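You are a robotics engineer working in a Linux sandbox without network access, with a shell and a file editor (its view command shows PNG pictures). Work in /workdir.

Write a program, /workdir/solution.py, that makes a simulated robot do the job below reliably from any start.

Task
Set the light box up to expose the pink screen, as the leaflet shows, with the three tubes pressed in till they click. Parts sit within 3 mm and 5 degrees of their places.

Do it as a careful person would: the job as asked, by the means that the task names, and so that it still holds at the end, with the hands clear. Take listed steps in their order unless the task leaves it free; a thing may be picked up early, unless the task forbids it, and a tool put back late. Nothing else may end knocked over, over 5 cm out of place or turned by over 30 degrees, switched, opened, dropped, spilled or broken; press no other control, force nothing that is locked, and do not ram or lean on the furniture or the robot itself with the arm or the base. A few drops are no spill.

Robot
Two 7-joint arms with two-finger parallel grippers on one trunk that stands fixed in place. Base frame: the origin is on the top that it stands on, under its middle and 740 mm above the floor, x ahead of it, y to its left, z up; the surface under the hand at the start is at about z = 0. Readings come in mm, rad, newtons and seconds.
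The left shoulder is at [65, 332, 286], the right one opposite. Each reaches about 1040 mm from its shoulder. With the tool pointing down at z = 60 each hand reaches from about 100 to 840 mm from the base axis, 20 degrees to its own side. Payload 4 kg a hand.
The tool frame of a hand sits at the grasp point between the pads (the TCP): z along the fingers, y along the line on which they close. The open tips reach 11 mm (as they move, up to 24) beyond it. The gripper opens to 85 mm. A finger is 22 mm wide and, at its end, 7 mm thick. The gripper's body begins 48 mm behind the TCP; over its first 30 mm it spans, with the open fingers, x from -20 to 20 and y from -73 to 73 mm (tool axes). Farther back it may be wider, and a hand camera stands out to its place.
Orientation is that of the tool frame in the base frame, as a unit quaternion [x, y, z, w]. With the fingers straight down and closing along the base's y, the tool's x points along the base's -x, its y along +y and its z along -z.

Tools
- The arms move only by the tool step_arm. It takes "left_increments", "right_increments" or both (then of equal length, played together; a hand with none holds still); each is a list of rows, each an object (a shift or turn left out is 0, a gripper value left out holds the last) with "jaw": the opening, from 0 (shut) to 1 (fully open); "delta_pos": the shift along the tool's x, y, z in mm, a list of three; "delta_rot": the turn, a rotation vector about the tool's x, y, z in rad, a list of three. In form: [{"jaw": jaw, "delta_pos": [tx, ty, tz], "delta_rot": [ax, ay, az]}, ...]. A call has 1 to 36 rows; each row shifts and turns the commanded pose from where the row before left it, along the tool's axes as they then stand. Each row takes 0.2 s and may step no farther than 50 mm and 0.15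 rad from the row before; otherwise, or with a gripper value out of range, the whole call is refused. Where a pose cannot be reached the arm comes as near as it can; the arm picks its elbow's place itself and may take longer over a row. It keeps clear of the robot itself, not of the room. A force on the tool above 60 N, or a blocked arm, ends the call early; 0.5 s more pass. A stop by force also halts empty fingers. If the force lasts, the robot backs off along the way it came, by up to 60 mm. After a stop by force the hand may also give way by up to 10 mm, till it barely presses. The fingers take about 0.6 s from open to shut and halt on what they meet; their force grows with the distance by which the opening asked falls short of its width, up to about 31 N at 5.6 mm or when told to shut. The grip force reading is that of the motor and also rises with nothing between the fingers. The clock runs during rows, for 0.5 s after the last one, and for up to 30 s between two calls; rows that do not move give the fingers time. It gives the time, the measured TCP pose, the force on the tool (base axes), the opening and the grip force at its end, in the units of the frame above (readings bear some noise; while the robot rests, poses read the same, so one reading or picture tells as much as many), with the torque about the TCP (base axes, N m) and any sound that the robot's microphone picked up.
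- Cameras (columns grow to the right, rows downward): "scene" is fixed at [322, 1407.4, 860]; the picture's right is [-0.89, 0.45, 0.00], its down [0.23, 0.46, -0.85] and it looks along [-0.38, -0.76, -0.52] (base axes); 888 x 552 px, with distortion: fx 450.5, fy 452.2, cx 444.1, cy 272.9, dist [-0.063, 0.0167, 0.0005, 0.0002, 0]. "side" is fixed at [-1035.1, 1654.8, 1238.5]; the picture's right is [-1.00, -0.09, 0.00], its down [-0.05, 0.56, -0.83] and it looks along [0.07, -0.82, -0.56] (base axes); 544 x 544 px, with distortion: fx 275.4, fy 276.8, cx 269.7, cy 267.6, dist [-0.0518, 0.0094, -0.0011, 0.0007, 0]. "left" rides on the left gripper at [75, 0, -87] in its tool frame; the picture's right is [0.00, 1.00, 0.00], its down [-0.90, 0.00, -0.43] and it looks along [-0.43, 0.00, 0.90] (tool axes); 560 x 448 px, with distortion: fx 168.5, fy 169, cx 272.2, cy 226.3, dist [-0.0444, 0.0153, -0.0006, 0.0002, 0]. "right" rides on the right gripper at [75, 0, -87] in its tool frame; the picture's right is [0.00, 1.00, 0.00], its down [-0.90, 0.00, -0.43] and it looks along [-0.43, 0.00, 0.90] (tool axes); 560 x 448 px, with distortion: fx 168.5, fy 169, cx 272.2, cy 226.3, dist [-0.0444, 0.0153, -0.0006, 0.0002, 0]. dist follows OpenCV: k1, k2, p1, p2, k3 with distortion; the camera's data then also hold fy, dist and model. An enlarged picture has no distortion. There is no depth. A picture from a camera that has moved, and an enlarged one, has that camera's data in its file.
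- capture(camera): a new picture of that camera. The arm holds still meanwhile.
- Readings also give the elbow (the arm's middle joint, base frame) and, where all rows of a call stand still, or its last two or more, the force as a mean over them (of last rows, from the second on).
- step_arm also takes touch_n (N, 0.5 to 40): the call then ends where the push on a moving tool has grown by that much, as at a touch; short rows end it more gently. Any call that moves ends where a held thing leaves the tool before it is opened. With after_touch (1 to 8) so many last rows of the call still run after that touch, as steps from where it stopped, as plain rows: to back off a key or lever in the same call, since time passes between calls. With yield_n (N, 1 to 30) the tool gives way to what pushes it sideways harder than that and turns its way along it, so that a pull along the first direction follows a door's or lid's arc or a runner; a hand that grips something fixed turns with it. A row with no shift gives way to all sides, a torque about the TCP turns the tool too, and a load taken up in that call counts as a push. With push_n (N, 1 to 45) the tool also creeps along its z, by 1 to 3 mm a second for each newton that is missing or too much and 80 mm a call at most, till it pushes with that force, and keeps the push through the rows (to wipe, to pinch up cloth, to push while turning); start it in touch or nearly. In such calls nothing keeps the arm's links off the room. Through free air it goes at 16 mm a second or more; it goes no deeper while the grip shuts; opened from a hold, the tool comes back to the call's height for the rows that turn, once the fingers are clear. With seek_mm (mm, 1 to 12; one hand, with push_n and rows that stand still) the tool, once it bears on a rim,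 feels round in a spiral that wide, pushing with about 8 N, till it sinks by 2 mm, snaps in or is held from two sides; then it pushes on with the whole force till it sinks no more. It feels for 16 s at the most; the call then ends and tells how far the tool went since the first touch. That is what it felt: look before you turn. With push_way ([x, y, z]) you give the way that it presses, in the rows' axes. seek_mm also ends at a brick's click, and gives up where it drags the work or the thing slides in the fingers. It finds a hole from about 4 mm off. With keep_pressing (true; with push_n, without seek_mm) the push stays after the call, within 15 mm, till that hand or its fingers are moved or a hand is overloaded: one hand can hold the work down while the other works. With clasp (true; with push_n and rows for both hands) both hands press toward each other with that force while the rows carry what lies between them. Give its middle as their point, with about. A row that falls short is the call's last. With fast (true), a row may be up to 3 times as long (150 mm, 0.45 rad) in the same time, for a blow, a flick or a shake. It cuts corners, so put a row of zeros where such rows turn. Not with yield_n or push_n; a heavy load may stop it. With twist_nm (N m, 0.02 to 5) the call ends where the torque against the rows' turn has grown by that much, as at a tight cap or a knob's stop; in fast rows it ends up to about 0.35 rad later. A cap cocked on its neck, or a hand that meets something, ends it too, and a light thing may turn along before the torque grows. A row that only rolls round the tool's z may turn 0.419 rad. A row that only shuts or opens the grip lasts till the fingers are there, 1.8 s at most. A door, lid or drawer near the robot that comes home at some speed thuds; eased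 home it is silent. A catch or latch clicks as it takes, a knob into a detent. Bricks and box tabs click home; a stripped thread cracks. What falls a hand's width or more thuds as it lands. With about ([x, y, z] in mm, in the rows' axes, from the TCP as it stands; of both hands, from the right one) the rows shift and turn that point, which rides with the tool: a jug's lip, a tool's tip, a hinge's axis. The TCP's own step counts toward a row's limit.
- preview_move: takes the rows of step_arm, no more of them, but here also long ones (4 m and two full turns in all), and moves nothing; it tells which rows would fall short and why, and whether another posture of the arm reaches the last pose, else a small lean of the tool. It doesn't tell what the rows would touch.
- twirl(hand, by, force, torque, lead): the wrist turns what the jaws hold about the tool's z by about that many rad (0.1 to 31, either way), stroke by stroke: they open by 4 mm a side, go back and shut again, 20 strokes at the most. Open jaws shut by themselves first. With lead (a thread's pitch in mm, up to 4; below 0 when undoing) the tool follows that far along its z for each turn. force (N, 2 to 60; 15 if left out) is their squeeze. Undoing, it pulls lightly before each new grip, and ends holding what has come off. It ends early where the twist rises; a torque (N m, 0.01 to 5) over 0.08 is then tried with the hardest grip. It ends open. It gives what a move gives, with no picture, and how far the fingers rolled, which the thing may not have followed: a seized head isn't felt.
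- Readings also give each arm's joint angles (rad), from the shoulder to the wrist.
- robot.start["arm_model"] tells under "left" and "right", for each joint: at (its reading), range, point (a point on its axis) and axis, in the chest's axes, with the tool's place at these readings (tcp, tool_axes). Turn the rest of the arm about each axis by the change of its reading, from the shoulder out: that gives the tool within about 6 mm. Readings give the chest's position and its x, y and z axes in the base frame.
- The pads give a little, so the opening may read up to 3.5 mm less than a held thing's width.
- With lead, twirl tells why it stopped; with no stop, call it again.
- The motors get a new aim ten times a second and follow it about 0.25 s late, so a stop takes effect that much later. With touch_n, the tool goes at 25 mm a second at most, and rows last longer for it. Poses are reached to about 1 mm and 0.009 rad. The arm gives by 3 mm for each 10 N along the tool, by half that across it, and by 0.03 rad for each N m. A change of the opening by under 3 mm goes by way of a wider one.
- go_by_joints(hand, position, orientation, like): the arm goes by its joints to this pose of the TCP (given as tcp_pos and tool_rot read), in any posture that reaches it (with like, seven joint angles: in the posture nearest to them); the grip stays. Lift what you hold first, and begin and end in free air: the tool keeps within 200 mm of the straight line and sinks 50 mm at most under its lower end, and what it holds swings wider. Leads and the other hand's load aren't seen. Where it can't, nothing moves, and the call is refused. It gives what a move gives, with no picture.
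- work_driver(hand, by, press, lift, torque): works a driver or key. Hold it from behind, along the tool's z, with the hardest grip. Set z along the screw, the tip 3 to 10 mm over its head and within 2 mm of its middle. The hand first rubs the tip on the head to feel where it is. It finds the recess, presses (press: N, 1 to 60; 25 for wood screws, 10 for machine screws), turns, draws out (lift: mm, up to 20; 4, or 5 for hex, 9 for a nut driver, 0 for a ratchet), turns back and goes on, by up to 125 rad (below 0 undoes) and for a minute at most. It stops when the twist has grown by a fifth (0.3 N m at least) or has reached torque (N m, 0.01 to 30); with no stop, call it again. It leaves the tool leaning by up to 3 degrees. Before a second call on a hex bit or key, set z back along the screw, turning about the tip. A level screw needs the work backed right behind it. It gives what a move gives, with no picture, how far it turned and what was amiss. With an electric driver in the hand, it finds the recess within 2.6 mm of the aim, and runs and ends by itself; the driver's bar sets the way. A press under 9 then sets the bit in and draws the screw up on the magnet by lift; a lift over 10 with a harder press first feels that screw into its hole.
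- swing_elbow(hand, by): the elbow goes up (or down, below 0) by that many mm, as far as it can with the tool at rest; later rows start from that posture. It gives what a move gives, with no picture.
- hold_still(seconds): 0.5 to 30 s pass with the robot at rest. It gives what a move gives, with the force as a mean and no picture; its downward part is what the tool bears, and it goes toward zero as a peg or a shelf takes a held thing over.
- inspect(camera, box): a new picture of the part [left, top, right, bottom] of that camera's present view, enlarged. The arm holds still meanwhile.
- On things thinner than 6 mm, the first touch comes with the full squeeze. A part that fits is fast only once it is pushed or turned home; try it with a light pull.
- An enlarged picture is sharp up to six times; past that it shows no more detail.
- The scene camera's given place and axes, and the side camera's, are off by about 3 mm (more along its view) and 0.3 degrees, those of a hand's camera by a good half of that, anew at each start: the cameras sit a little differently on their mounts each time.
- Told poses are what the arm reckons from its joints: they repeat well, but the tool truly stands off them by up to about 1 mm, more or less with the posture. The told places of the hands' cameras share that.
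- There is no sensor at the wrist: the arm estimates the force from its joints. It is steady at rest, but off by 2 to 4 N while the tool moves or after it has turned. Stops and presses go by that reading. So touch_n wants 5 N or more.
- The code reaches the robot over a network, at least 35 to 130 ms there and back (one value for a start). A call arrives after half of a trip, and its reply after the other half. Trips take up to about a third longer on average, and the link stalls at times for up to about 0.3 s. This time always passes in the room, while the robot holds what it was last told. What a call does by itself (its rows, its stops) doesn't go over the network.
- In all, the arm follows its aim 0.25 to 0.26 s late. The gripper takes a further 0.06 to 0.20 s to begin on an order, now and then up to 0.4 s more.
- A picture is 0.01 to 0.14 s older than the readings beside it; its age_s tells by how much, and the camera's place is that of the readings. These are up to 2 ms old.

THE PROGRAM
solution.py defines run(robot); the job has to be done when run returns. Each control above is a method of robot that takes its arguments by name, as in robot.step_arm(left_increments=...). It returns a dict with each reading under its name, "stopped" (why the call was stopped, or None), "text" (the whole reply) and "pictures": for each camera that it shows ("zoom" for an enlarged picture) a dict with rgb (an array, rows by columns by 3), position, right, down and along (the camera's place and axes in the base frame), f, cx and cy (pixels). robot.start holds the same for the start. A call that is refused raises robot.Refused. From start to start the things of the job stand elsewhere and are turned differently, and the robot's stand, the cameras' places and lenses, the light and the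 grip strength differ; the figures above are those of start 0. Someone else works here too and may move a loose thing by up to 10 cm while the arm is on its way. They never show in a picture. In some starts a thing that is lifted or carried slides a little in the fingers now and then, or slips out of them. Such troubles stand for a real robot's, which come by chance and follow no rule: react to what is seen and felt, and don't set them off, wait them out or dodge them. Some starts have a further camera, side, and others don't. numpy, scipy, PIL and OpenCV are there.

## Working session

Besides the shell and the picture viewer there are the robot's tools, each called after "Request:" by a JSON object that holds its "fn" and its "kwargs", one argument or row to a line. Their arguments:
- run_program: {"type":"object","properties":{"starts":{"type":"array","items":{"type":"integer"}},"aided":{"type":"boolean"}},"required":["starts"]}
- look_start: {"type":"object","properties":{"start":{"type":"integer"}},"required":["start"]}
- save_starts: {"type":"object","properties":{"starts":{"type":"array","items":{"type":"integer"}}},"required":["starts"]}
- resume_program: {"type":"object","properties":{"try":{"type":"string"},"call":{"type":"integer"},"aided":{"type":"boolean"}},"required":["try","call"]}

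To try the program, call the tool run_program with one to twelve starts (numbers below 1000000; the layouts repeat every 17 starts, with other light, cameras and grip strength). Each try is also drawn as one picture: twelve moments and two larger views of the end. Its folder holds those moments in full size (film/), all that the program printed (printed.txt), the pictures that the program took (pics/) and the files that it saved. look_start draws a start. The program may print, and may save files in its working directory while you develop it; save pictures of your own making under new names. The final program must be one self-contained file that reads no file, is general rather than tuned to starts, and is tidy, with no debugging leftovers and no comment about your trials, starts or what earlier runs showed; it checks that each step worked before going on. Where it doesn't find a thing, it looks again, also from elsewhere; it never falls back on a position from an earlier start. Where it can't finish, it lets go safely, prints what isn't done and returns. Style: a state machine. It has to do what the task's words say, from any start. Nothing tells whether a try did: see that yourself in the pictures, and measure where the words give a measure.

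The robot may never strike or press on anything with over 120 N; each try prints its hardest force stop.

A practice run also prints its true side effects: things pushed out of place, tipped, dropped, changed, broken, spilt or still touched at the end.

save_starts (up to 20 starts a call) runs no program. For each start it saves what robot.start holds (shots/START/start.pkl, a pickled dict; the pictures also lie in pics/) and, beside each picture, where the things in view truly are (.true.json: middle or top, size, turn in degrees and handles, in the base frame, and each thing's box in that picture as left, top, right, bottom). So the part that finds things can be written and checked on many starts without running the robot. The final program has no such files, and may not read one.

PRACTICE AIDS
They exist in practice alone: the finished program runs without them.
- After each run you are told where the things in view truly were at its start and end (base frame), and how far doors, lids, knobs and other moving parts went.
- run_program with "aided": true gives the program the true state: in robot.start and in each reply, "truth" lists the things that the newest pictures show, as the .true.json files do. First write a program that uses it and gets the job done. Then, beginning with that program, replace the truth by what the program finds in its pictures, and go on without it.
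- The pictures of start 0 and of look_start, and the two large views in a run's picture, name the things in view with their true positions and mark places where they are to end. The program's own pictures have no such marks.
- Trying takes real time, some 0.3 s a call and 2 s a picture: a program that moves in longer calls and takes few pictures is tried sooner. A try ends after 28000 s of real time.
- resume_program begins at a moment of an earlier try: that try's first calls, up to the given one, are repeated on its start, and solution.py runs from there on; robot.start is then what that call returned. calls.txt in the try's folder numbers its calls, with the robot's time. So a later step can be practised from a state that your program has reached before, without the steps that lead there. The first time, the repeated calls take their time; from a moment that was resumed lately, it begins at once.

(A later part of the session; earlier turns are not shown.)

```bash
cd /workdir; ls; wc -l src/*.py; ls runs | tail -20
```

```text
dev
pics
runs
shots
solution.py
src
start0
   79 src/p1_geometry.py
  290 src/p2_shapes.py
  252 src/p3_vision.py
  237 src/p4_planning.py
  125 src/p5_arm.py
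  498 src/p6_job.py
 1481 total
010_start3
011_start0
012_start0
013_start0
014_start0
015_start0
016_start0
017_start1
017_start2
017_start3
017_start4
017_start5
017_start6
018_start6
019_start1
019_start10
019_start13
019_start2
019_start6
019_start7
```

```bash
cd /workdir; cat src/p1_geometry.py src/p2_shapes.py
```

```text
"""Sets up the light box: tubes, film glass, pink screen, pressure pad and ring weights.

Lengths are in mm, angles in rad unless a name says degrees, poses are 4 x 4 matrices
in the robot's base frame. A part's own frame lies in the middle of its underside with
x along its length; a tube's lies in its centre.
"""
import itertools
import re
from collections import namedtuple
from functools import cached_property, lru_cache, partial

import cv2
import numpy as np
from scipy.ndimage import gaussian_filter1d
from scipy.spatial.transform import Rotation

X, Y, Z = np.eye(3)
HANDS = ("left", "right")


class Trouble(Exception):
    """A step did not go as planned."""


# ---------------------------------------------------------------- poses

def make_pose(rotation=np.eye(3), position=(0, 0, 0)):
    pose = np.eye(4)
    pose[:3, :3], pose[:3, 3] = rotation, position
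    return pose


def shift(x=0.0, y=0.0, z=0.0):
    return make_pose(position=(x, y, z))


def turn(axis, angle):
    return make_pose(cv2.Rodrigues(np.asarray(axis, float) * angle)[0])


def inverse(pose):
    return make_pose(pose[:3, :3].T, -pose[:3, :3].T @ pose[:3, 3])


def apply(pose, points):
    return np.asarray(points, float) @ pose[:3, :3].T + pose[:3, 3]


def unit(vectors):
    return vectors / np.maximum(np.linalg.norm(vectors, axis=-1, keepdims=True), 1e-9)


def yaw_of(pose):
    return np.arctan2(pose[1, 0], pose[0, 0])


def tilt_of(pose):
    return np.arccos(np.clip(pose[2, 2], -1, 1))


def rotation_between(a, b):
    """The rotation vector from a to b, in a's axes."""
    return Rotation.from_matrix(a[:3, :3].T @ b[:3, :3]).as_rotvec()


def gap_between(a, b):
    """How far two poses differ: (mm, rad)."""
    return np.linalg.norm(a[:3, 3] - b[:3, 3]), np.linalg.norm(rotation_between(a, b))


def blend(a, b, share):
    pose = a @ turn(rotation_between(a, b), share)
    pose[:3, 3] = a[:3, 3] + share * (b[:3, 3] - a[:3, 3])
    return pose


def pointing_down(x, y, z, yaw):
    """The tool upright, with its camera on the side opposite to the direction yaw."""
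    return shift(x, y, z) @ turn(Z, yaw) @ turn(Y, np.pi)


# ---------------------------------------------------------------- shapes

def grid(*ranges, step):
    """Points that fill a block given by its (low, high) ranges."""
    axes = [np.linspace(low, high, int(np.ceil((high - low) / step)) + 1) for low, high in ranges]
    return np.stack(np.meshgrid(*axes), -1).reshape(-1, 3)


def mirrored(points):
    """The points with their mirror images in x and y."""
    return np.concatenate([np.asarray(points, float) * (a, b, 1) for a in (1, -1) for b in (1, -1)])


class Shape:
    """A thing's solids, the edges that show in pictures and its spots of known colour."""

    def __init__(self, name, top=0.0, turns=(0,)):
        self.name = name
        self.top = top                        # height of the face by which it is found
        self.turns = np.radians(turns)        # the yaws that are tried in a search
        self.blocks, self.panes, self.rods, self.spots = [], [], [], []
        self.edges = np.empty((0, 3, 3))      # point, tangent, way to the darker side if known

    def block(self, x, y, z, clear=False):
        (self.panes if clear else self.blocks).append(np.sort(np.array([x, y, z], float)))

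    def frame(self, outer, inner, z):
        for side in (1, -1):
            self.block((side * inner[0], side * outer[0]), (-outer[1], outer[1]), z)
            self.block((-outer[0], outer[0]), (side * inner[1], side * outer[1]), z)

    def rod(self, centre, axis, radius, length):
        self.rods.append((np.array(centre, float), axis, radius, length / 2))

    def line(self, start, end, darker=(0, 0, 0), step=7.0):
        start, end = np.array(start, float), np.array(end, float)
        count = max(4, int(np.linalg.norm(end - start) / step))
        rows = [(start + share * (end - start), unit(end - start), darker)
                for share in (np.arange(count) + 0.5) / count]
        self.edges = np.concatenate([self.edges, rows])

    def rectangle(self, half, z, dark_inside=0, step=7.0):
        x, y = half
        for side in (1, -1):
            self.line((2 - x, side * y, z), (x - 2, side * y, z), -side * dark_inside * Y, step)
            self.line((side * x, 2 - y, z), (side * x, y - 2, z), -side * dark_inside * X, step)

    def circle(self, centre, axis, radius, count, dark_inside=0):
        angles = (np.arange(count)[:, None] + 0.5) * 2 * np.pi / count
        out = np.cos(angles) * Y + np.sin(angles) * np.cross(axis, Y)
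        rows = np.stack([centre + radius * out, np.cross(axis, out), -dark_inside * out], 1)
        self.edges = np.concatenate([self.edges, rows])

    def spot(self, colour, points, wanted=True):
        self.spots.append((colour, np.array(points, float), wanted))

    @cached_property
    def bounds(self):
        ends = [np.stack([centre - size, centre + size], 1) for centre, axis, radius, half in self.rods
                for size in [axis * half + (1 - axis) * radius]]
        ends = np.array(ends + self.blocks + self.panes or [np.zeros((3, 2))])
        return np.stack([ends[:, :, 0].min(0), ends[:, :, 1].max(0)], 1)

    @cached_property
    def skin(self):
        """Points all over the thing, for tests of clearance."""
        points = [grid(*block, step=12) for block in self.blocks + self.panes]
        for centre, axis, radius, half in self.rods:
            round_it = [apply(turn(axis, k * np.pi / 6), radius * Y) for k in range(12)] + [np.zeros(3)]
            points += [centre + along * axis + round_it
                       for along in np.linspace(-half, half, int(half / 3) + 2)]
        return np.concatenate(points)

    def distance(self, points, opaque_only=False):
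        """How far points in the thing's frame lie outside it at least; below 0 inside."""
        def outside(block, p):
            gaps = np.maximum(block[:, 0] - p, p - block[:, 1])
            return np.maximum(np.maximum(gaps[:, 0], gaps[:, 1]), gaps[:, 2])

        result = outside(self.bounds, points)
        near = result < (0 if opaque_only else 60)
        if near.any():
            p = points[near]
            gaps = [outside(block, p) for block in self.blocks + ([] if opaque_only else self.panes)]
            for centre, axis, radius, half in self.rods:
                along = (p - centre) @ axis
                across = np.sqrt(np.abs(((p - centre) ** 2).sum(1) - along ** 2))
                gaps.append(np.maximum(np.abs(along) - half, across - radius))
            result[near] = np.min(gaps, 0)
        return result

    def edges_from(self, eye):
        """The edges together with the outlines of the round solids as seen from eye."""
        rows = [self.edges]
        for centre, axis, radius, half in self.rods:
            toward = (eye - centre) * (1 - axis)
            share = radius / max(np.linalg.norm(toward), radius)
            toward = unit(toward)
            for side in (1, -1):
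                out = share * toward + side * np.sqrt(1 - share ** 2) * np.cross(axis, toward)
                rows.append([(centre + radius * out + along * axis, axis, np.zeros(3))
                             for along in np.linspace(2 - half, half - 2, int(half / 2.5) + 1)])
        return np.concatenate(rows)


RIM, PIN_TOP, PIN_X, PIN_Y = 52.0, 65.0, 108.0, 40.0
CLIP_ROWS, CLIP_HEIGHT = (0.0, 44.0, -44.0), 30.0
PANE_TOP, MESH_TOP, PAD_TOP, PEG_X, PEG_TOP = 5.0, 1.0, 28.0, 38.0, 68.0
HALF_TURN, FULL_TURN = np.arange(0, 180, 4), np.arange(0, 360, 4)


def light_box():
    shape = Shape("light box", RIM, HALF_TURN)
    shape.frame((120, 85), (96.6, 73.6), (0, RIM - 0.4))
    shape.rectangle((120, 85), RIM - 0.4)
    shape.rectangle((96.8, 73.8), RIM - 0.4)
    shape.rectangle((120, 85), 0.5, dark_inside=1)
    for side in (1, -1):
        shape.rod((side * PIN_X, PIN_Y, (RIM + PIN_TOP - 1) / 2), Z, 3.9, PIN_TOP - 1 - RIM)
        shape.circle((side * PIN_X, PIN_Y, PIN_TOP - 1), Z, 3.7, 8)
        for row in CLIP_ROWS:
            shape.block((side * 73, side * 85), (row - 11, row + 11), (0, 43))
            for jaw in (1, -1):
                shape.block((side * 57, side * 69), (row + jaw * 9, row + jaw * 14), (0, 39))
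    rim = mirrored([(108, y, RIM) for y in (10, 25, 60, 75)] + [(x, 79, RIM) for x in (15, 45, 75)])
    shape.spot("grey", rim)
    shape.spot("light", rim, wanted=False)
    shape.spot("grey", mirrored([(x, 22, RIM - 10) for x in (10, 30, 50)]))
    return shape


def lamp_tube():
    shape = Shape("tube", 0, HALF_TURN)
    shape.rod((0, 0, 0), X, 7.5, 108)
    for side in (1, -1):
        shape.rod((side * 62.7, 0, 0), X, 8, 17.6)
        shape.circle((side * 53.8, 0, 0), X, 7.9, 16)
        shape.circle((side * 71.6, 0, 0), X, 7.9, 16)
    shape.spot("purple", [(x, 0, 8) for x in range(-48, 49, 8)])
    shape.spot("purple", mirrored([(x, 15, 0) for x in (10, 25, 40)]), wanted=False)
    shape.spot("purple", mirrored([(x, 1, 8) for x in (64, 68)]), wanted=False)
    return shape


def film_glass():
    shape = Shape("film glass", 16, HALF_TURN)
    shape.frame((120, 85), (96, 73), (0, 16))
    shape.block((-96, 96), (-73, 73), (0, PANE_TOP), clear=True)
    shape.rectangle((120, 84.8), 16)
    shape.rectangle((95.9, 73), 16)
    shape.rectangle((120, 85), 0, step=14)
    for side in (1, -1):
        shape.circle((side * PIN_X, PIN_Y, 16), Z, 4.5, 12, dark_inside=1)
    bars = mirrored([(108, y, 16) for y in (10, 25, 60, 75)] + [(x, 79, 16) for x in (15, 45, 75)])
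    shape.spot("grey", bars)
    shape.spot("dark", [(side * PIN_X, PIN_Y, 16) for side in (1, -1)])
    shape.spot("dark", [(side * PIN_X, -PIN_Y, 16) for side in (1, -1)], wanted=False)
    return shape


def pink_screen():
    shape = Shape("screen", 24, HALF_TURN)
    shape.frame((94.5, 71.5), (74.5, 51.5), (0, 24))
    shape.block((-74.5, 74.5), (-51.5, 51.5), (0, MESH_TOP))
    shape.rectangle((94.5, 71.5), 24)
    shape.rectangle((74.8, 51.8), 24)
    shape.rectangle((94.5, 71.5), 1, step=14)
    shape.rectangle((74.5, 51.5), MESH_TOP + 0.7, step=14)
    shape.spot("pink", mirrored([(x, y, MESH_TOP) for x in (10, 30, 50) for y in (10, 28)]))
    shape.spot("wood", mirrored([(85, y, 24) for y in (15, 45)] + [(x, 62, 24) for x in (20, 60)]))
    return shape


def pressure_pad():
    shape = Shape("pad", PAD_TOP, HALF_TURN)
    shape.block((-72.6, 72.6), (-49.6, 49.6), (2, 20))
    shape.block((-70, 70), (-47, 47), (0, PAD_TOP))
    shape.rectangle((70, 47), PAD_TOP, step=5)
    shape.rectangle((72.6, 49.6), 2, dark_inside=1, step=10)
    for side in (1, -1):
        shape.rod((side * PEG_X, 0, (PAD_TOP + PEG_TOP - 1) / 2), Z, 7.7, PEG_TOP - 1 - PAD_TOP)
        shape.circle((side * PEG_X, 0, PEG_TOP - 1), Z, 7.8, 16)
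    shape.spot("wood", mirrored([(x, y, PAD_TOP) for x in (10, 35, 60) for y in (20, 38)]))
    shape.spot("dim", mirrored([(73, y, 12) for y in (10, 25, 40)] + [(x, 50, 12) for x in (15, 35, 55)]))
    return shape


def ring_weight():
    shape = Shape("ring", 28)
    shape.rod((0, 0, 14), Z, 21, 28)
    shape.circle((0, 0, 28), Z, 21, 32)
    shape.circle((0, 0, 28), Z, 8.6, 20, dark_inside=1)
    shape.circle((0, 0, 0), Z, 21, 24)
    face = mirrored([(14, 4, 28), (10.5, 10.5, 28), (4, 14, 28)])
    shape.spot("grey", face)
    shape.spot("dark", mirrored([(2.5, 2.5, 28)]))
    shape.spot("dark", face, wanted=False)
    return shape


def board(half, cradles=()):
    shape = Shape("board", 9, np.arange(-110, -69, 2))
    shape.block((-half[0], half[0]), (-half[1], half[1]), (0, 9))
    shape.rectangle(half, 9, dark_inside=1, step=12)
    for x, y in cradles:
        shape.block((x - 3, x + 3), (y - 11.5, y + 11.5), (9, 12))
        for side in (1, -1):
            shape.block((x - 3, x + 3), (y + side * 8.5, y + side * 11.5), (9, 23))
    along_y, along_x = np.arange(10, half[1], 20), np.arange(10, half[0], 20)
    for inset, wanted in ((8, True), (-8, False)):
        shape.spot("brown", mirrored([(half[0] - inset, y, 9) for y in along_y]
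                                     + [(x, half[1] - inset, 9) for x in along_x]), wanted)
    return shape


def leaflet():
    shape = Shape("leaflet", 10, np.arange(-110, -69, 2))
    foot, rise = -96, np.array([0, 186, 265])
    for share in np.linspace(0, 1, 15)[:-1]:
        shape.block((-210, 210), (foot + share * rise[1], -foot), (0, share * rise[2] + 20))
    shape.line((-208, foot, 1), (208, foot, 1), -Y, step=12)
    for side in (1, -1):
        shape.line((side * 210, foot, 0), (side * 210, foot, 0) + 0.8 * rise, step=12)
    shape.spot("paper", [(x, foot, 0) + 0.04 * rise for x in range(-200, 201, 20)])
    shape.spot("paper", [(x, foot - 12, 0) for x in range(-200, 201, 20)], wanted=False)
    shape.spot("paper", [(x, foot, 0) + 0.04 * rise for x in (-235, -225, 225, 235)], wanted=False)
    return shape


def open_fingers():
    """The outline of the fully open gripper in the tool frame."""
    shape = Shape("fingers")
    outline = [((-10.97, 42.92, 3.27), (-10.98, 42.9, -22.24), Y), ((4.95, 42.44, 10.09), (-5.05, 42.52, 10.24), Y),
               ((17.01, 28.46, -50.61), (17.14, 21.21, -59.12), Y), ((11.87, 73.96, -43.56), (12.06, 70.71, -67.64), -Y),
               ((-12.23, 62.24, -42.86), (-12.4, 59.09, -67.52), Y), ((16.81, 36.24, -59.86), (16.8, 28.54, -68.91), -Y),
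               ((9.92, 6.61, -48.73), (9.73, 12.12, -48.33), -Z), ((8.52, 32.81, -68.47), (8.23, 35.18, -71.45), -Y)]
    for start, end, darker in outline:
        for flip in (np.array([1, 1, 1]), np.array([1, -1, 1])):
            shape.line(start * flip, end * flip, darker * flip, np.linalg.norm(np.subtract(end, start)) / 8.5)
    return shape


def robot_stand():
    """The arms' columns and the mast between them."""
    shape = Shape("stand")
    shape.rod((0, 0, 45), Z, 46, 90)
    shape.block((-250, 25), (-35, 35), (90, 800))
    for side in (1, -1):
        shape.rod((60, side * 330, 170), Z, 48, 340)
    return shape


BOX, TUBE, GLASS, SCREEN, PAD, RING = (light_box(), lamp_tube(), film_glass(), pink_screen(),
                                       pressure_pad(), ring_weight())
TUBE_BOARD = board((130, 155), [(x, y) for x in (-60, 60) for y in (-51.5, -93.5, -135.5)])
PAD_BOARD = board((125, 155))
LEAFLET, FINGERS, STAND = leaflet(), open_fingers(), robot_stand()


class Thing:
    """A shape at a pose, with how well the pictures bore that out (0 to 1)."""

    def __init__(self, shape, pose, score=1.0):
        self.shape, self.pose, self.score = shape, pose, score

    @property
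    def position(self):
        return self.pose[:3, 3]

    def distance(self, points, opaque_only=False):
        return self.shape.distance(apply(inverse(self.pose), points), opaque_only)


def finger_reach(opening):
    """How far the fingertips stand beyond the TCP."""
    return 24.3 - 57.15 + np.sqrt(57.15 ** 2 - (opening / 2 - 5.5) ** 2)


def gripper_blocks(opening):
    """The fingers, their links and the palm as blocks in the tool frame."""
    w, tip = opening / 2, finger_reach(opening)
    finger = [((-11, 11), (w, w + 7), (tip - 38, tip)),
              ((-8, 8), (w + 7, w + 13), (tip - 40, tip - 6.5)),
              ((-15, 15), (w, w + 27), (tip - 48, tip - 39)),
              ((-19, 19), (w / 2, min(w + 42, 75)), (tip - 62, tip - 48)),
              ((-19, 19), (w / 2, 66 + w / 4.7), (-88, tip - 62))]
    other = [(x, (-y[1], -y[0]), z) for x, y, z in finger]
    return finger + other + [((-19, 19), (-42, 42), (-93, -46))]
```

```bash
cd /workdir; cat src/p3_vision.py
```

```text
# ---------------------------------------------------------------- pictures

NOMINAL_MOUNT = make_pose(np.array([[0, 1, 0], [-0.9025, 0, -0.4307], [-0.4307, 0, 0.9025]]).T, (75.1, 0, -87.5))
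RAY_STEPS = np.array([1.5, 3, 5, 8, 11, 15, 19, 24, 30, 37, 45, 54, 64, 75, 87, 100])


def ramp(values, low, high):
    return np.clip((values - low) / (high - low), 0, 1)


def sample(image, pixels):
    """The image's values at pixel positions of any array shape."""
    flat = pixels.reshape(len(pixels), -1, 2).astype(np.float32)
    values = cv2.remap(image, flat, None, cv2.INTER_LINEAR, borderMode=cv2.BORDER_REPLICATE)
    return values.reshape(pixels.shape[:-1] + image.shape[2:])


class View:
    """A hand camera's picture, with the camera's pose and what the gripper hides."""
    MASK_SCALE, MASK_MIDDLE = 170, 320

    def __init__(self, picture, tool, mount, opening=None):
        self.pose = tool @ mount
        self.eye = self.pose[:3, 3]
        self.rgb = picture["rgb"]
        self.tones = 16 * np.sqrt(self.rgb.astype(np.float32))
        self.focus = np.array([picture["f"], picture.get("fy", picture["f"])])
        self.middle = np.array([picture["cx"], picture["cy"]])
        self.dist = np.zeros(5) if picture.get("dist") is None else picture["dist"]
        self.hidden = np.zeros((2 * self.MASK_MIDDLE,) * 2, np.uint8)
        for block in [] if opening is None else gripper_blocks(opening):
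            corners = apply(inverse(mount), list(itertools.product(*block)))
            outline = self.MASK_MIDDLE + self.MASK_SCALE * corners[:, :2] / corners[:, 2:]
            cv2.fillConvexPoly(self.hidden, cv2.convexHull(np.rint(outline).astype(np.int32)), 1)
        self.hidden = cv2.dilate(self.hidden, np.ones((5, 5), np.uint8))

    def slopes(self, points):
        local = apply(inverse(self.pose), points)
        return np.clip(local[..., :2] / np.maximum(local[..., 2:], 1.0), -5, 5)

    def pixels(self, points):
        x, y = np.moveaxis(self.slopes(points), -1, 0)
        k1, k2, p1, p2, k3 = self.dist
        r2 = x * x + y * y
        bend = 1 + r2 * (k1 + r2 * (k2 + r2 * k3))
        bent = np.stack([x * bend + 2 * p1 * x * y + p2 * (r2 + 2 * x * x),
                         y * bend + 2 * p2 * x * y + p1 * (r2 + 2 * y * y)], -1)
        return self.middle + self.focus * bent

    def shows(self, points, things=()):
        """Which points lie in the picture and behind neither the gripper nor these things."""
        pixels = self.pixels(points)
        shown = ((pixels > 3) & (pixels < np.array(self.rgb.shape[1::-1]) - 4)).all(-1)
        cells = (self.MASK_MIDDLE + self.MASK_SCALE * self.slopes(points)).astype(int).clip(0, len(self.hidden) - 1)
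        shown &= self.hidden[cells[..., 1], cells[..., 0]] == 0
        for thing in things:
            if shown.any():
                rays = points[shown, None] + unit(self.eye - points[shown])[:, None] * RAY_STEPS[:, None]
                gaps = thing.distance(rays.reshape(-1, 3), opaque_only=True)
                shown[shown] = gaps.reshape(len(rays), -1).min(1) > -0.2
        return shown

    @cached_property
    def colours(self):
        """For each named colour, how much each pixel has of it, judged against the table's wood."""
        logs = np.log(cv2.GaussianBlur(self.rgb.astype(np.float32), (0, 0), 0.7) + 4)
        tints = np.dstack([logs[..., 0] - logs[..., 1], logs[..., 2] - logs[..., 1], logs.mean(2)])
        wood = tints[(abs(tints[..., 0] - 0.2) < 0.15) & (abs(tints[..., 1] + 0.33) < 0.15)]
        wood = np.median(wood[wood[:, 2] >= np.median(wood[:, 2])], 0) if len(wood) > 500 else (0.19, -0.33, 4.95)
        red, blue, light = np.moveaxis((tints - wood).astype(np.float32), 2, 0)
        neutral = ramp(blue, 0.08, 0.18) * ramp(blue, 0.55, 0.45) * ramp(red, 0.05, -0.04) * ramp(red, -0.35, -0.28)
        return {"grey": neutral,
                "paper": neutral * ramp(light, -0.35, -0.1),
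                "purple": ramp(blue, 0.45, 0.65) * ramp(red, 0.32, 0.24) * ramp(red, -0.2, -0.1),
                "pink": ramp(blue, 0.3, 0.45) * ramp(red, 0.12, 0.28),
                "wood": ramp(abs(blue + 0.03), 0.2, 0.12) * ramp(abs(red - 0.03), 0.15, 0.1) * ramp(light, -0.6, -0.3),
                "brown": ramp(red - blue - light / 3, 0.1, 0.22) * ramp(red, 0.3, 0.2) * ramp(red, 0.0, 0.04),
                "dim": 0.2 + 0.8 * ramp(light, -0.2, -0.8),
                "dark": ramp(light, -0.7, -1.2),
                "light": ramp(light, -0.2, 0.0)}


# ---------------------------------------------------------------- fitting shapes to pictures

def edge_matches(view, thing, others, reach, keep=4):
    """The steps in the picture within reach (mm) of each of the thing's visible edge points.

    Gives, a row for each: the point, the way across its edge, the steps' offsets that way,
    their strengths, and the width of a pixel there.
    """
    eye = apply(inverse(thing.pose), view.eye)
    edges = thing.shape.edges_from(eye)
    across = np.cross(edges[:, 1], unit(edges[:, 0] - eye))
    usable = (np.linalg.norm(across, axis=1) > 0.3) & view.shows(apply(thing.pose, edges[:, 0]), [thing, *others])
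    if not usable.any():
        return np.empty((0, 3)), np.empty((0, 3)), np.empty((0, keep)), np.empty((0, keep)), np.empty(0)
    points, tangents, darker = np.moveaxis(edges[usable], 1, 0)
    across = unit(across[usable])
    pixels, ahead, aside = (view.pixels(apply(thing.pose, points + 0.1 * way)) for way in (0, tangents, across))
    along = unit(ahead - pixels)
    normal = along[:, ::-1] * (1, -1)
    scale = ((aside - pixels) * normal).sum(1) / 0.1
    normal, scale = normal * np.sign(scale)[:, None], np.abs(scale)
    span = int(np.clip(reach * np.median(scale), 3, 45)) + 3
    steps = np.arange(-span, span + 0.1, 0.5)
    strips = (pixels[:, None, None] + normal[:, None, None] * steps[:, None, None]
              + along[:, None, None] * np.array([-1.5, 0, 1.5])[:, None])
    slope = 2 * gaussian_filter1d(sample(view.tones, strips).mean(2), 1.5, axis=1, order=1)
    brightening = slope.mean(2)
    size = np.sqrt(brightening ** 2 + 4 * ((slope - brightening[..., None]) ** 2).mean(2))
    size *= brightening * np.sign((darker * across).sum(1))[:, None] <= 0
    before, at, after = size[:, 3:-5], size[:, 4:-4], size[:, 5:-3]
    peaks = np.where((at > before) & (at >= after), at, 0)
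    offsets = steps[4:-4] + 0.25 * (before - after) / np.minimum(before - 2 * at + after, -1e-6)
    best = np.argsort(-peaks, 1)[:, :keep]
    peaks, offsets = (np.take_along_axis(values, best, 1) for values in (peaks, offsets))
    return points, across, offsets.clip(-span, span) / scale[:, None], peaks ** 2 / (peaks ** 2 + 4.0 ** 2), 1 / scale


def fit(thing, views, spread, others=(), slack=0.2, pivot=np.eye(4)):
    """The thing at the pose near its own at which its edges lie best on those in the views.

    spread holds the expected errors of the pose (3 in mm, 3 in degrees) along and about the axes
    of pivot, a frame given in the thing's own; slack (mm) is how far the views may disagree.
    The score is the share of edge points found.
    """
    spread = np.r_[spread[:3], np.radians(spread[3:])] + 1e-4
    lever = np.abs(apply(inverse(pivot), thing.shape.edges[:, 0])).max()
    reach = 2 * np.hypot(spread[:3].max(), 0.7 * lever * spread[3:].max())
    pose, score = thing.pose, 0.0
    for reach, tries in ((reach, 40), (reach / 3, 8), (0, 1)):
        found = [edge_matches(view, Thing(thing.shape, pose), others, reach + 2 * slack) for view in views]
        points, across, offsets, strength, pixel = (np.concatenate(parts) for parts in zip(*found))
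        if len(points) < 15:
            return Thing(thing.shape, thing.pose, 0.0)
        across = across @ pivot[:3, :3]
        motion = np.hstack([across, np.cross(apply(inverse(pivot), points), across)])
        now, first = pose @ pivot, thing.pose @ pivot
        drift = np.r_[apply(inverse(now), first[:3, 3]), rotation_between(now, first)]
        changes = np.random.default_rng(0).normal(size=(tries, 6)) * spread * (1 if tries > 8 else 0.3)
        changes[0] = 0
        noise = np.hypot(0.5 * pixel, slack)
        for blur in reach / 5 * 0.7 ** np.arange(10):
            width = np.hypot(noise, blur)
            misses = offsets - (changes @ motion.T)[..., None]
            likely = strength * np.exp(-0.5 * (misses / width[:, None]) ** 2)
            weights = 0.25 * likely / (likely.sum(2, keepdims=True) + 0.15) / noise[:, None] ** 2
            normal = (motion.T * weights.sum(2)[:, None]) @ motion + np.diag(spread ** -2)
            pull = (weights * offsets).sum(2) @ motion + drift / spread ** 2
            changes = np.linalg.solve(normal, pull[..., None])[..., 0]
        merit = 0.25 * np.log(likely.max(2) + 0.15).sum(1) - 0.5 * (((changes - drift) / spread) ** 2).sum(1)
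        best = merit.argmax()
        pose = now @ shift(*changes[best, :3]) @ turn(changes[best, 3:], 1.0) @ inverse(pivot)
        score = likely[best].max(1).mean()
    return Thing(thing.shape, pose, score)


def colour_match(thing, views, others=()):
    """How well the thing's spots have their colours in the views (0 to 1)."""
    shares = []
    for colour, points, wanted in thing.shape.spots:
        points = apply(thing.pose, points)
        values = [sample(view.colours[colour], view.pixels(points[shown])) for view in views
                  for shown in [view.shows(points, [thing, *others])] if shown.any()]
        share = np.concatenate(values).mean() if values else 0.3
        shares.append(0.1 + 0.9 * (share if wanted else 1 - share))
    return float(np.exp(np.log(shares).mean()))


def calibrate_mount(pictures):
    """Where a camera sits on its hand, from the outline of the open gripper in its pictures."""
    views = [View(picture, np.eye(4), NOMINAL_MOUNT) for picture in pictures]
    fingers = fit(Thing(FINGERS, np.eye(4)), views, (1.5, 1.5, 2.2, 0.15, 0.15, 0.15), slack=0.08)
    return inverse(fingers.pose) @ NOMINAL_MOUNT if fingers.score > 0.3 else NOMINAL_MOUNT


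# ---------------------------------------------------------------- searching

CELL = 2.5
TABLE_AREA = ((-60, 760), (-720, 820))


def plan_view(views, area, height, colours):
    """The views merged into one from straight above: edge directions and colours, by cells."""
    xs, ys = (np.arange(low, high, CELL) for low, high in area)
    points = np.stack(np.meshgrid(xs, ys, [height], indexing="ij"), -1)[:, :, 0]
    layers, total = np.zeros(points.shape[:2] + (2 + len(colours),), np.float32), 1e-4
    for view in views:
        pixels = view.pixels(points)
        weight = view.shows(points) * unit(view.eye - points)[..., 2].clip(0) ** 6
        tones = cv2.GaussianBlur(sample(view.tones, pixels), (0, 0), 0.6)
        dx, dy = np.gradient(tones, axis=(0, 1))
        doubled = np.dstack([(dx * dx - dy * dy).mean(2), (2 * dx * dy).mean(2)])
        doubled /= np.linalg.norm(doubled, axis=2, keepdims=True) + 6.0 ** 2
        layers += weight[..., None] * np.dstack([doubled] + [sample(view.colours[name], pixels) for name in colours])
        total = total + weight[..., None]
    return cv2.GaussianBlur((layers / total).astype(np.float32), (0, 0), 0.8)


def stencil(shape, yaw, colours):
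    """What plan_view holds around the shape when it lies at that yaw."""
    edges = shape.edges_from(1000 * Z)
    edges = edges[(abs(edges[:, 0, 2] - shape.top) < 10) & (abs(edges[:, 1, 2]) < 0.5)]
    angles = 2 * (np.arctan2(edges[:, 1, 1], edges[:, 1, 0]) + yaw)
    marks = [(edges[:, 0], 0, -np.cos(angles) / len(edges)), (edges[:, 0], 1, -np.sin(angles) / len(edges))]
    marks += [(points, 2 + colours.index(colour), (2 if wanted else -2) / len(points) / len(shape.spots))
              for colour, points, wanted in shape.spots]
    half = int(max(np.hypot(*points[:, :2].T).max() for points, _, _ in marks) / CELL) + 2
    cells = np.zeros((2 + len(colours), 2 * half + 1, 2 * half + 1), np.float32)
    for points, layer, weights in marks:
        rows, columns = np.rint(half + apply(turn(Z, yaw), points)[:, :2] / CELL).astype(int).T
        np.add.at(cells[layer], (rows, columns), weights)
    return cells


def likely_poses(shape, views, area, level, count):
    """The best few poses of the shape, lying flat with its origin at that level."""
    colours = sorted({colour for colour, _, _ in shape.spots})
    layers = np.moveaxis(plan_view(views, area, level + shape.top, colours), 2, 0).copy()
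    match = np.array([sum(cv2.filter2D(layer, -1, cells, borderType=cv2.BORDER_CONSTANT)
                          for layer, cells in zip(layers, stencil(shape, yaw, colours))) for yaw in shape.turns])
    best, poses = match.max(0), []
    for _ in range(count):
        row, column = np.unravel_index(best.argmax(), best.shape)
        yaw = shape.turns[match[:, row, column].argmax()]
        poses.append(shift(area[0][0] + row * CELL, area[1][0] + column * CELL, level) @ turn(Z, yaw))
        cv2.circle(best, (int(column), int(row)), 6 if shape in (TUBE, RING) else 12, -1.0, -1)
    return poses


def outline(thing):
    return apply(thing.pose, thing.shape.edges[:, 0])


def best_views(thing, views, others, count=3):
    """The views that show the thing most fully and from nearest."""
    points = outline(thing)[::3]
    worth = [view.shows(points, others).mean() / np.linalg.norm(view.eye - thing.position) ** 2 for view in views]
    return [views[i] for i in np.argsort(worth)[::-1][:count] if worth[i] > 0]


def confirm(thing, views, spread, others=()):
    """The thing fitted to the best of the views and scored by its edges and colours."""
    views = best_views(thing, views, others)
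    if not views:
        return Thing(thing.shape, thing.pose, 0.0)
    fitted = fit(thing, views, spread, others, slack=0.6 if len(views) > 1 else 0.25)
    shown = max(view.shows(outline(fitted), others).mean() for view in views)
    fitted.score *= colour_match(fitted, views, others) * ramp(shown, 0, 0.4)
    return fitted
```

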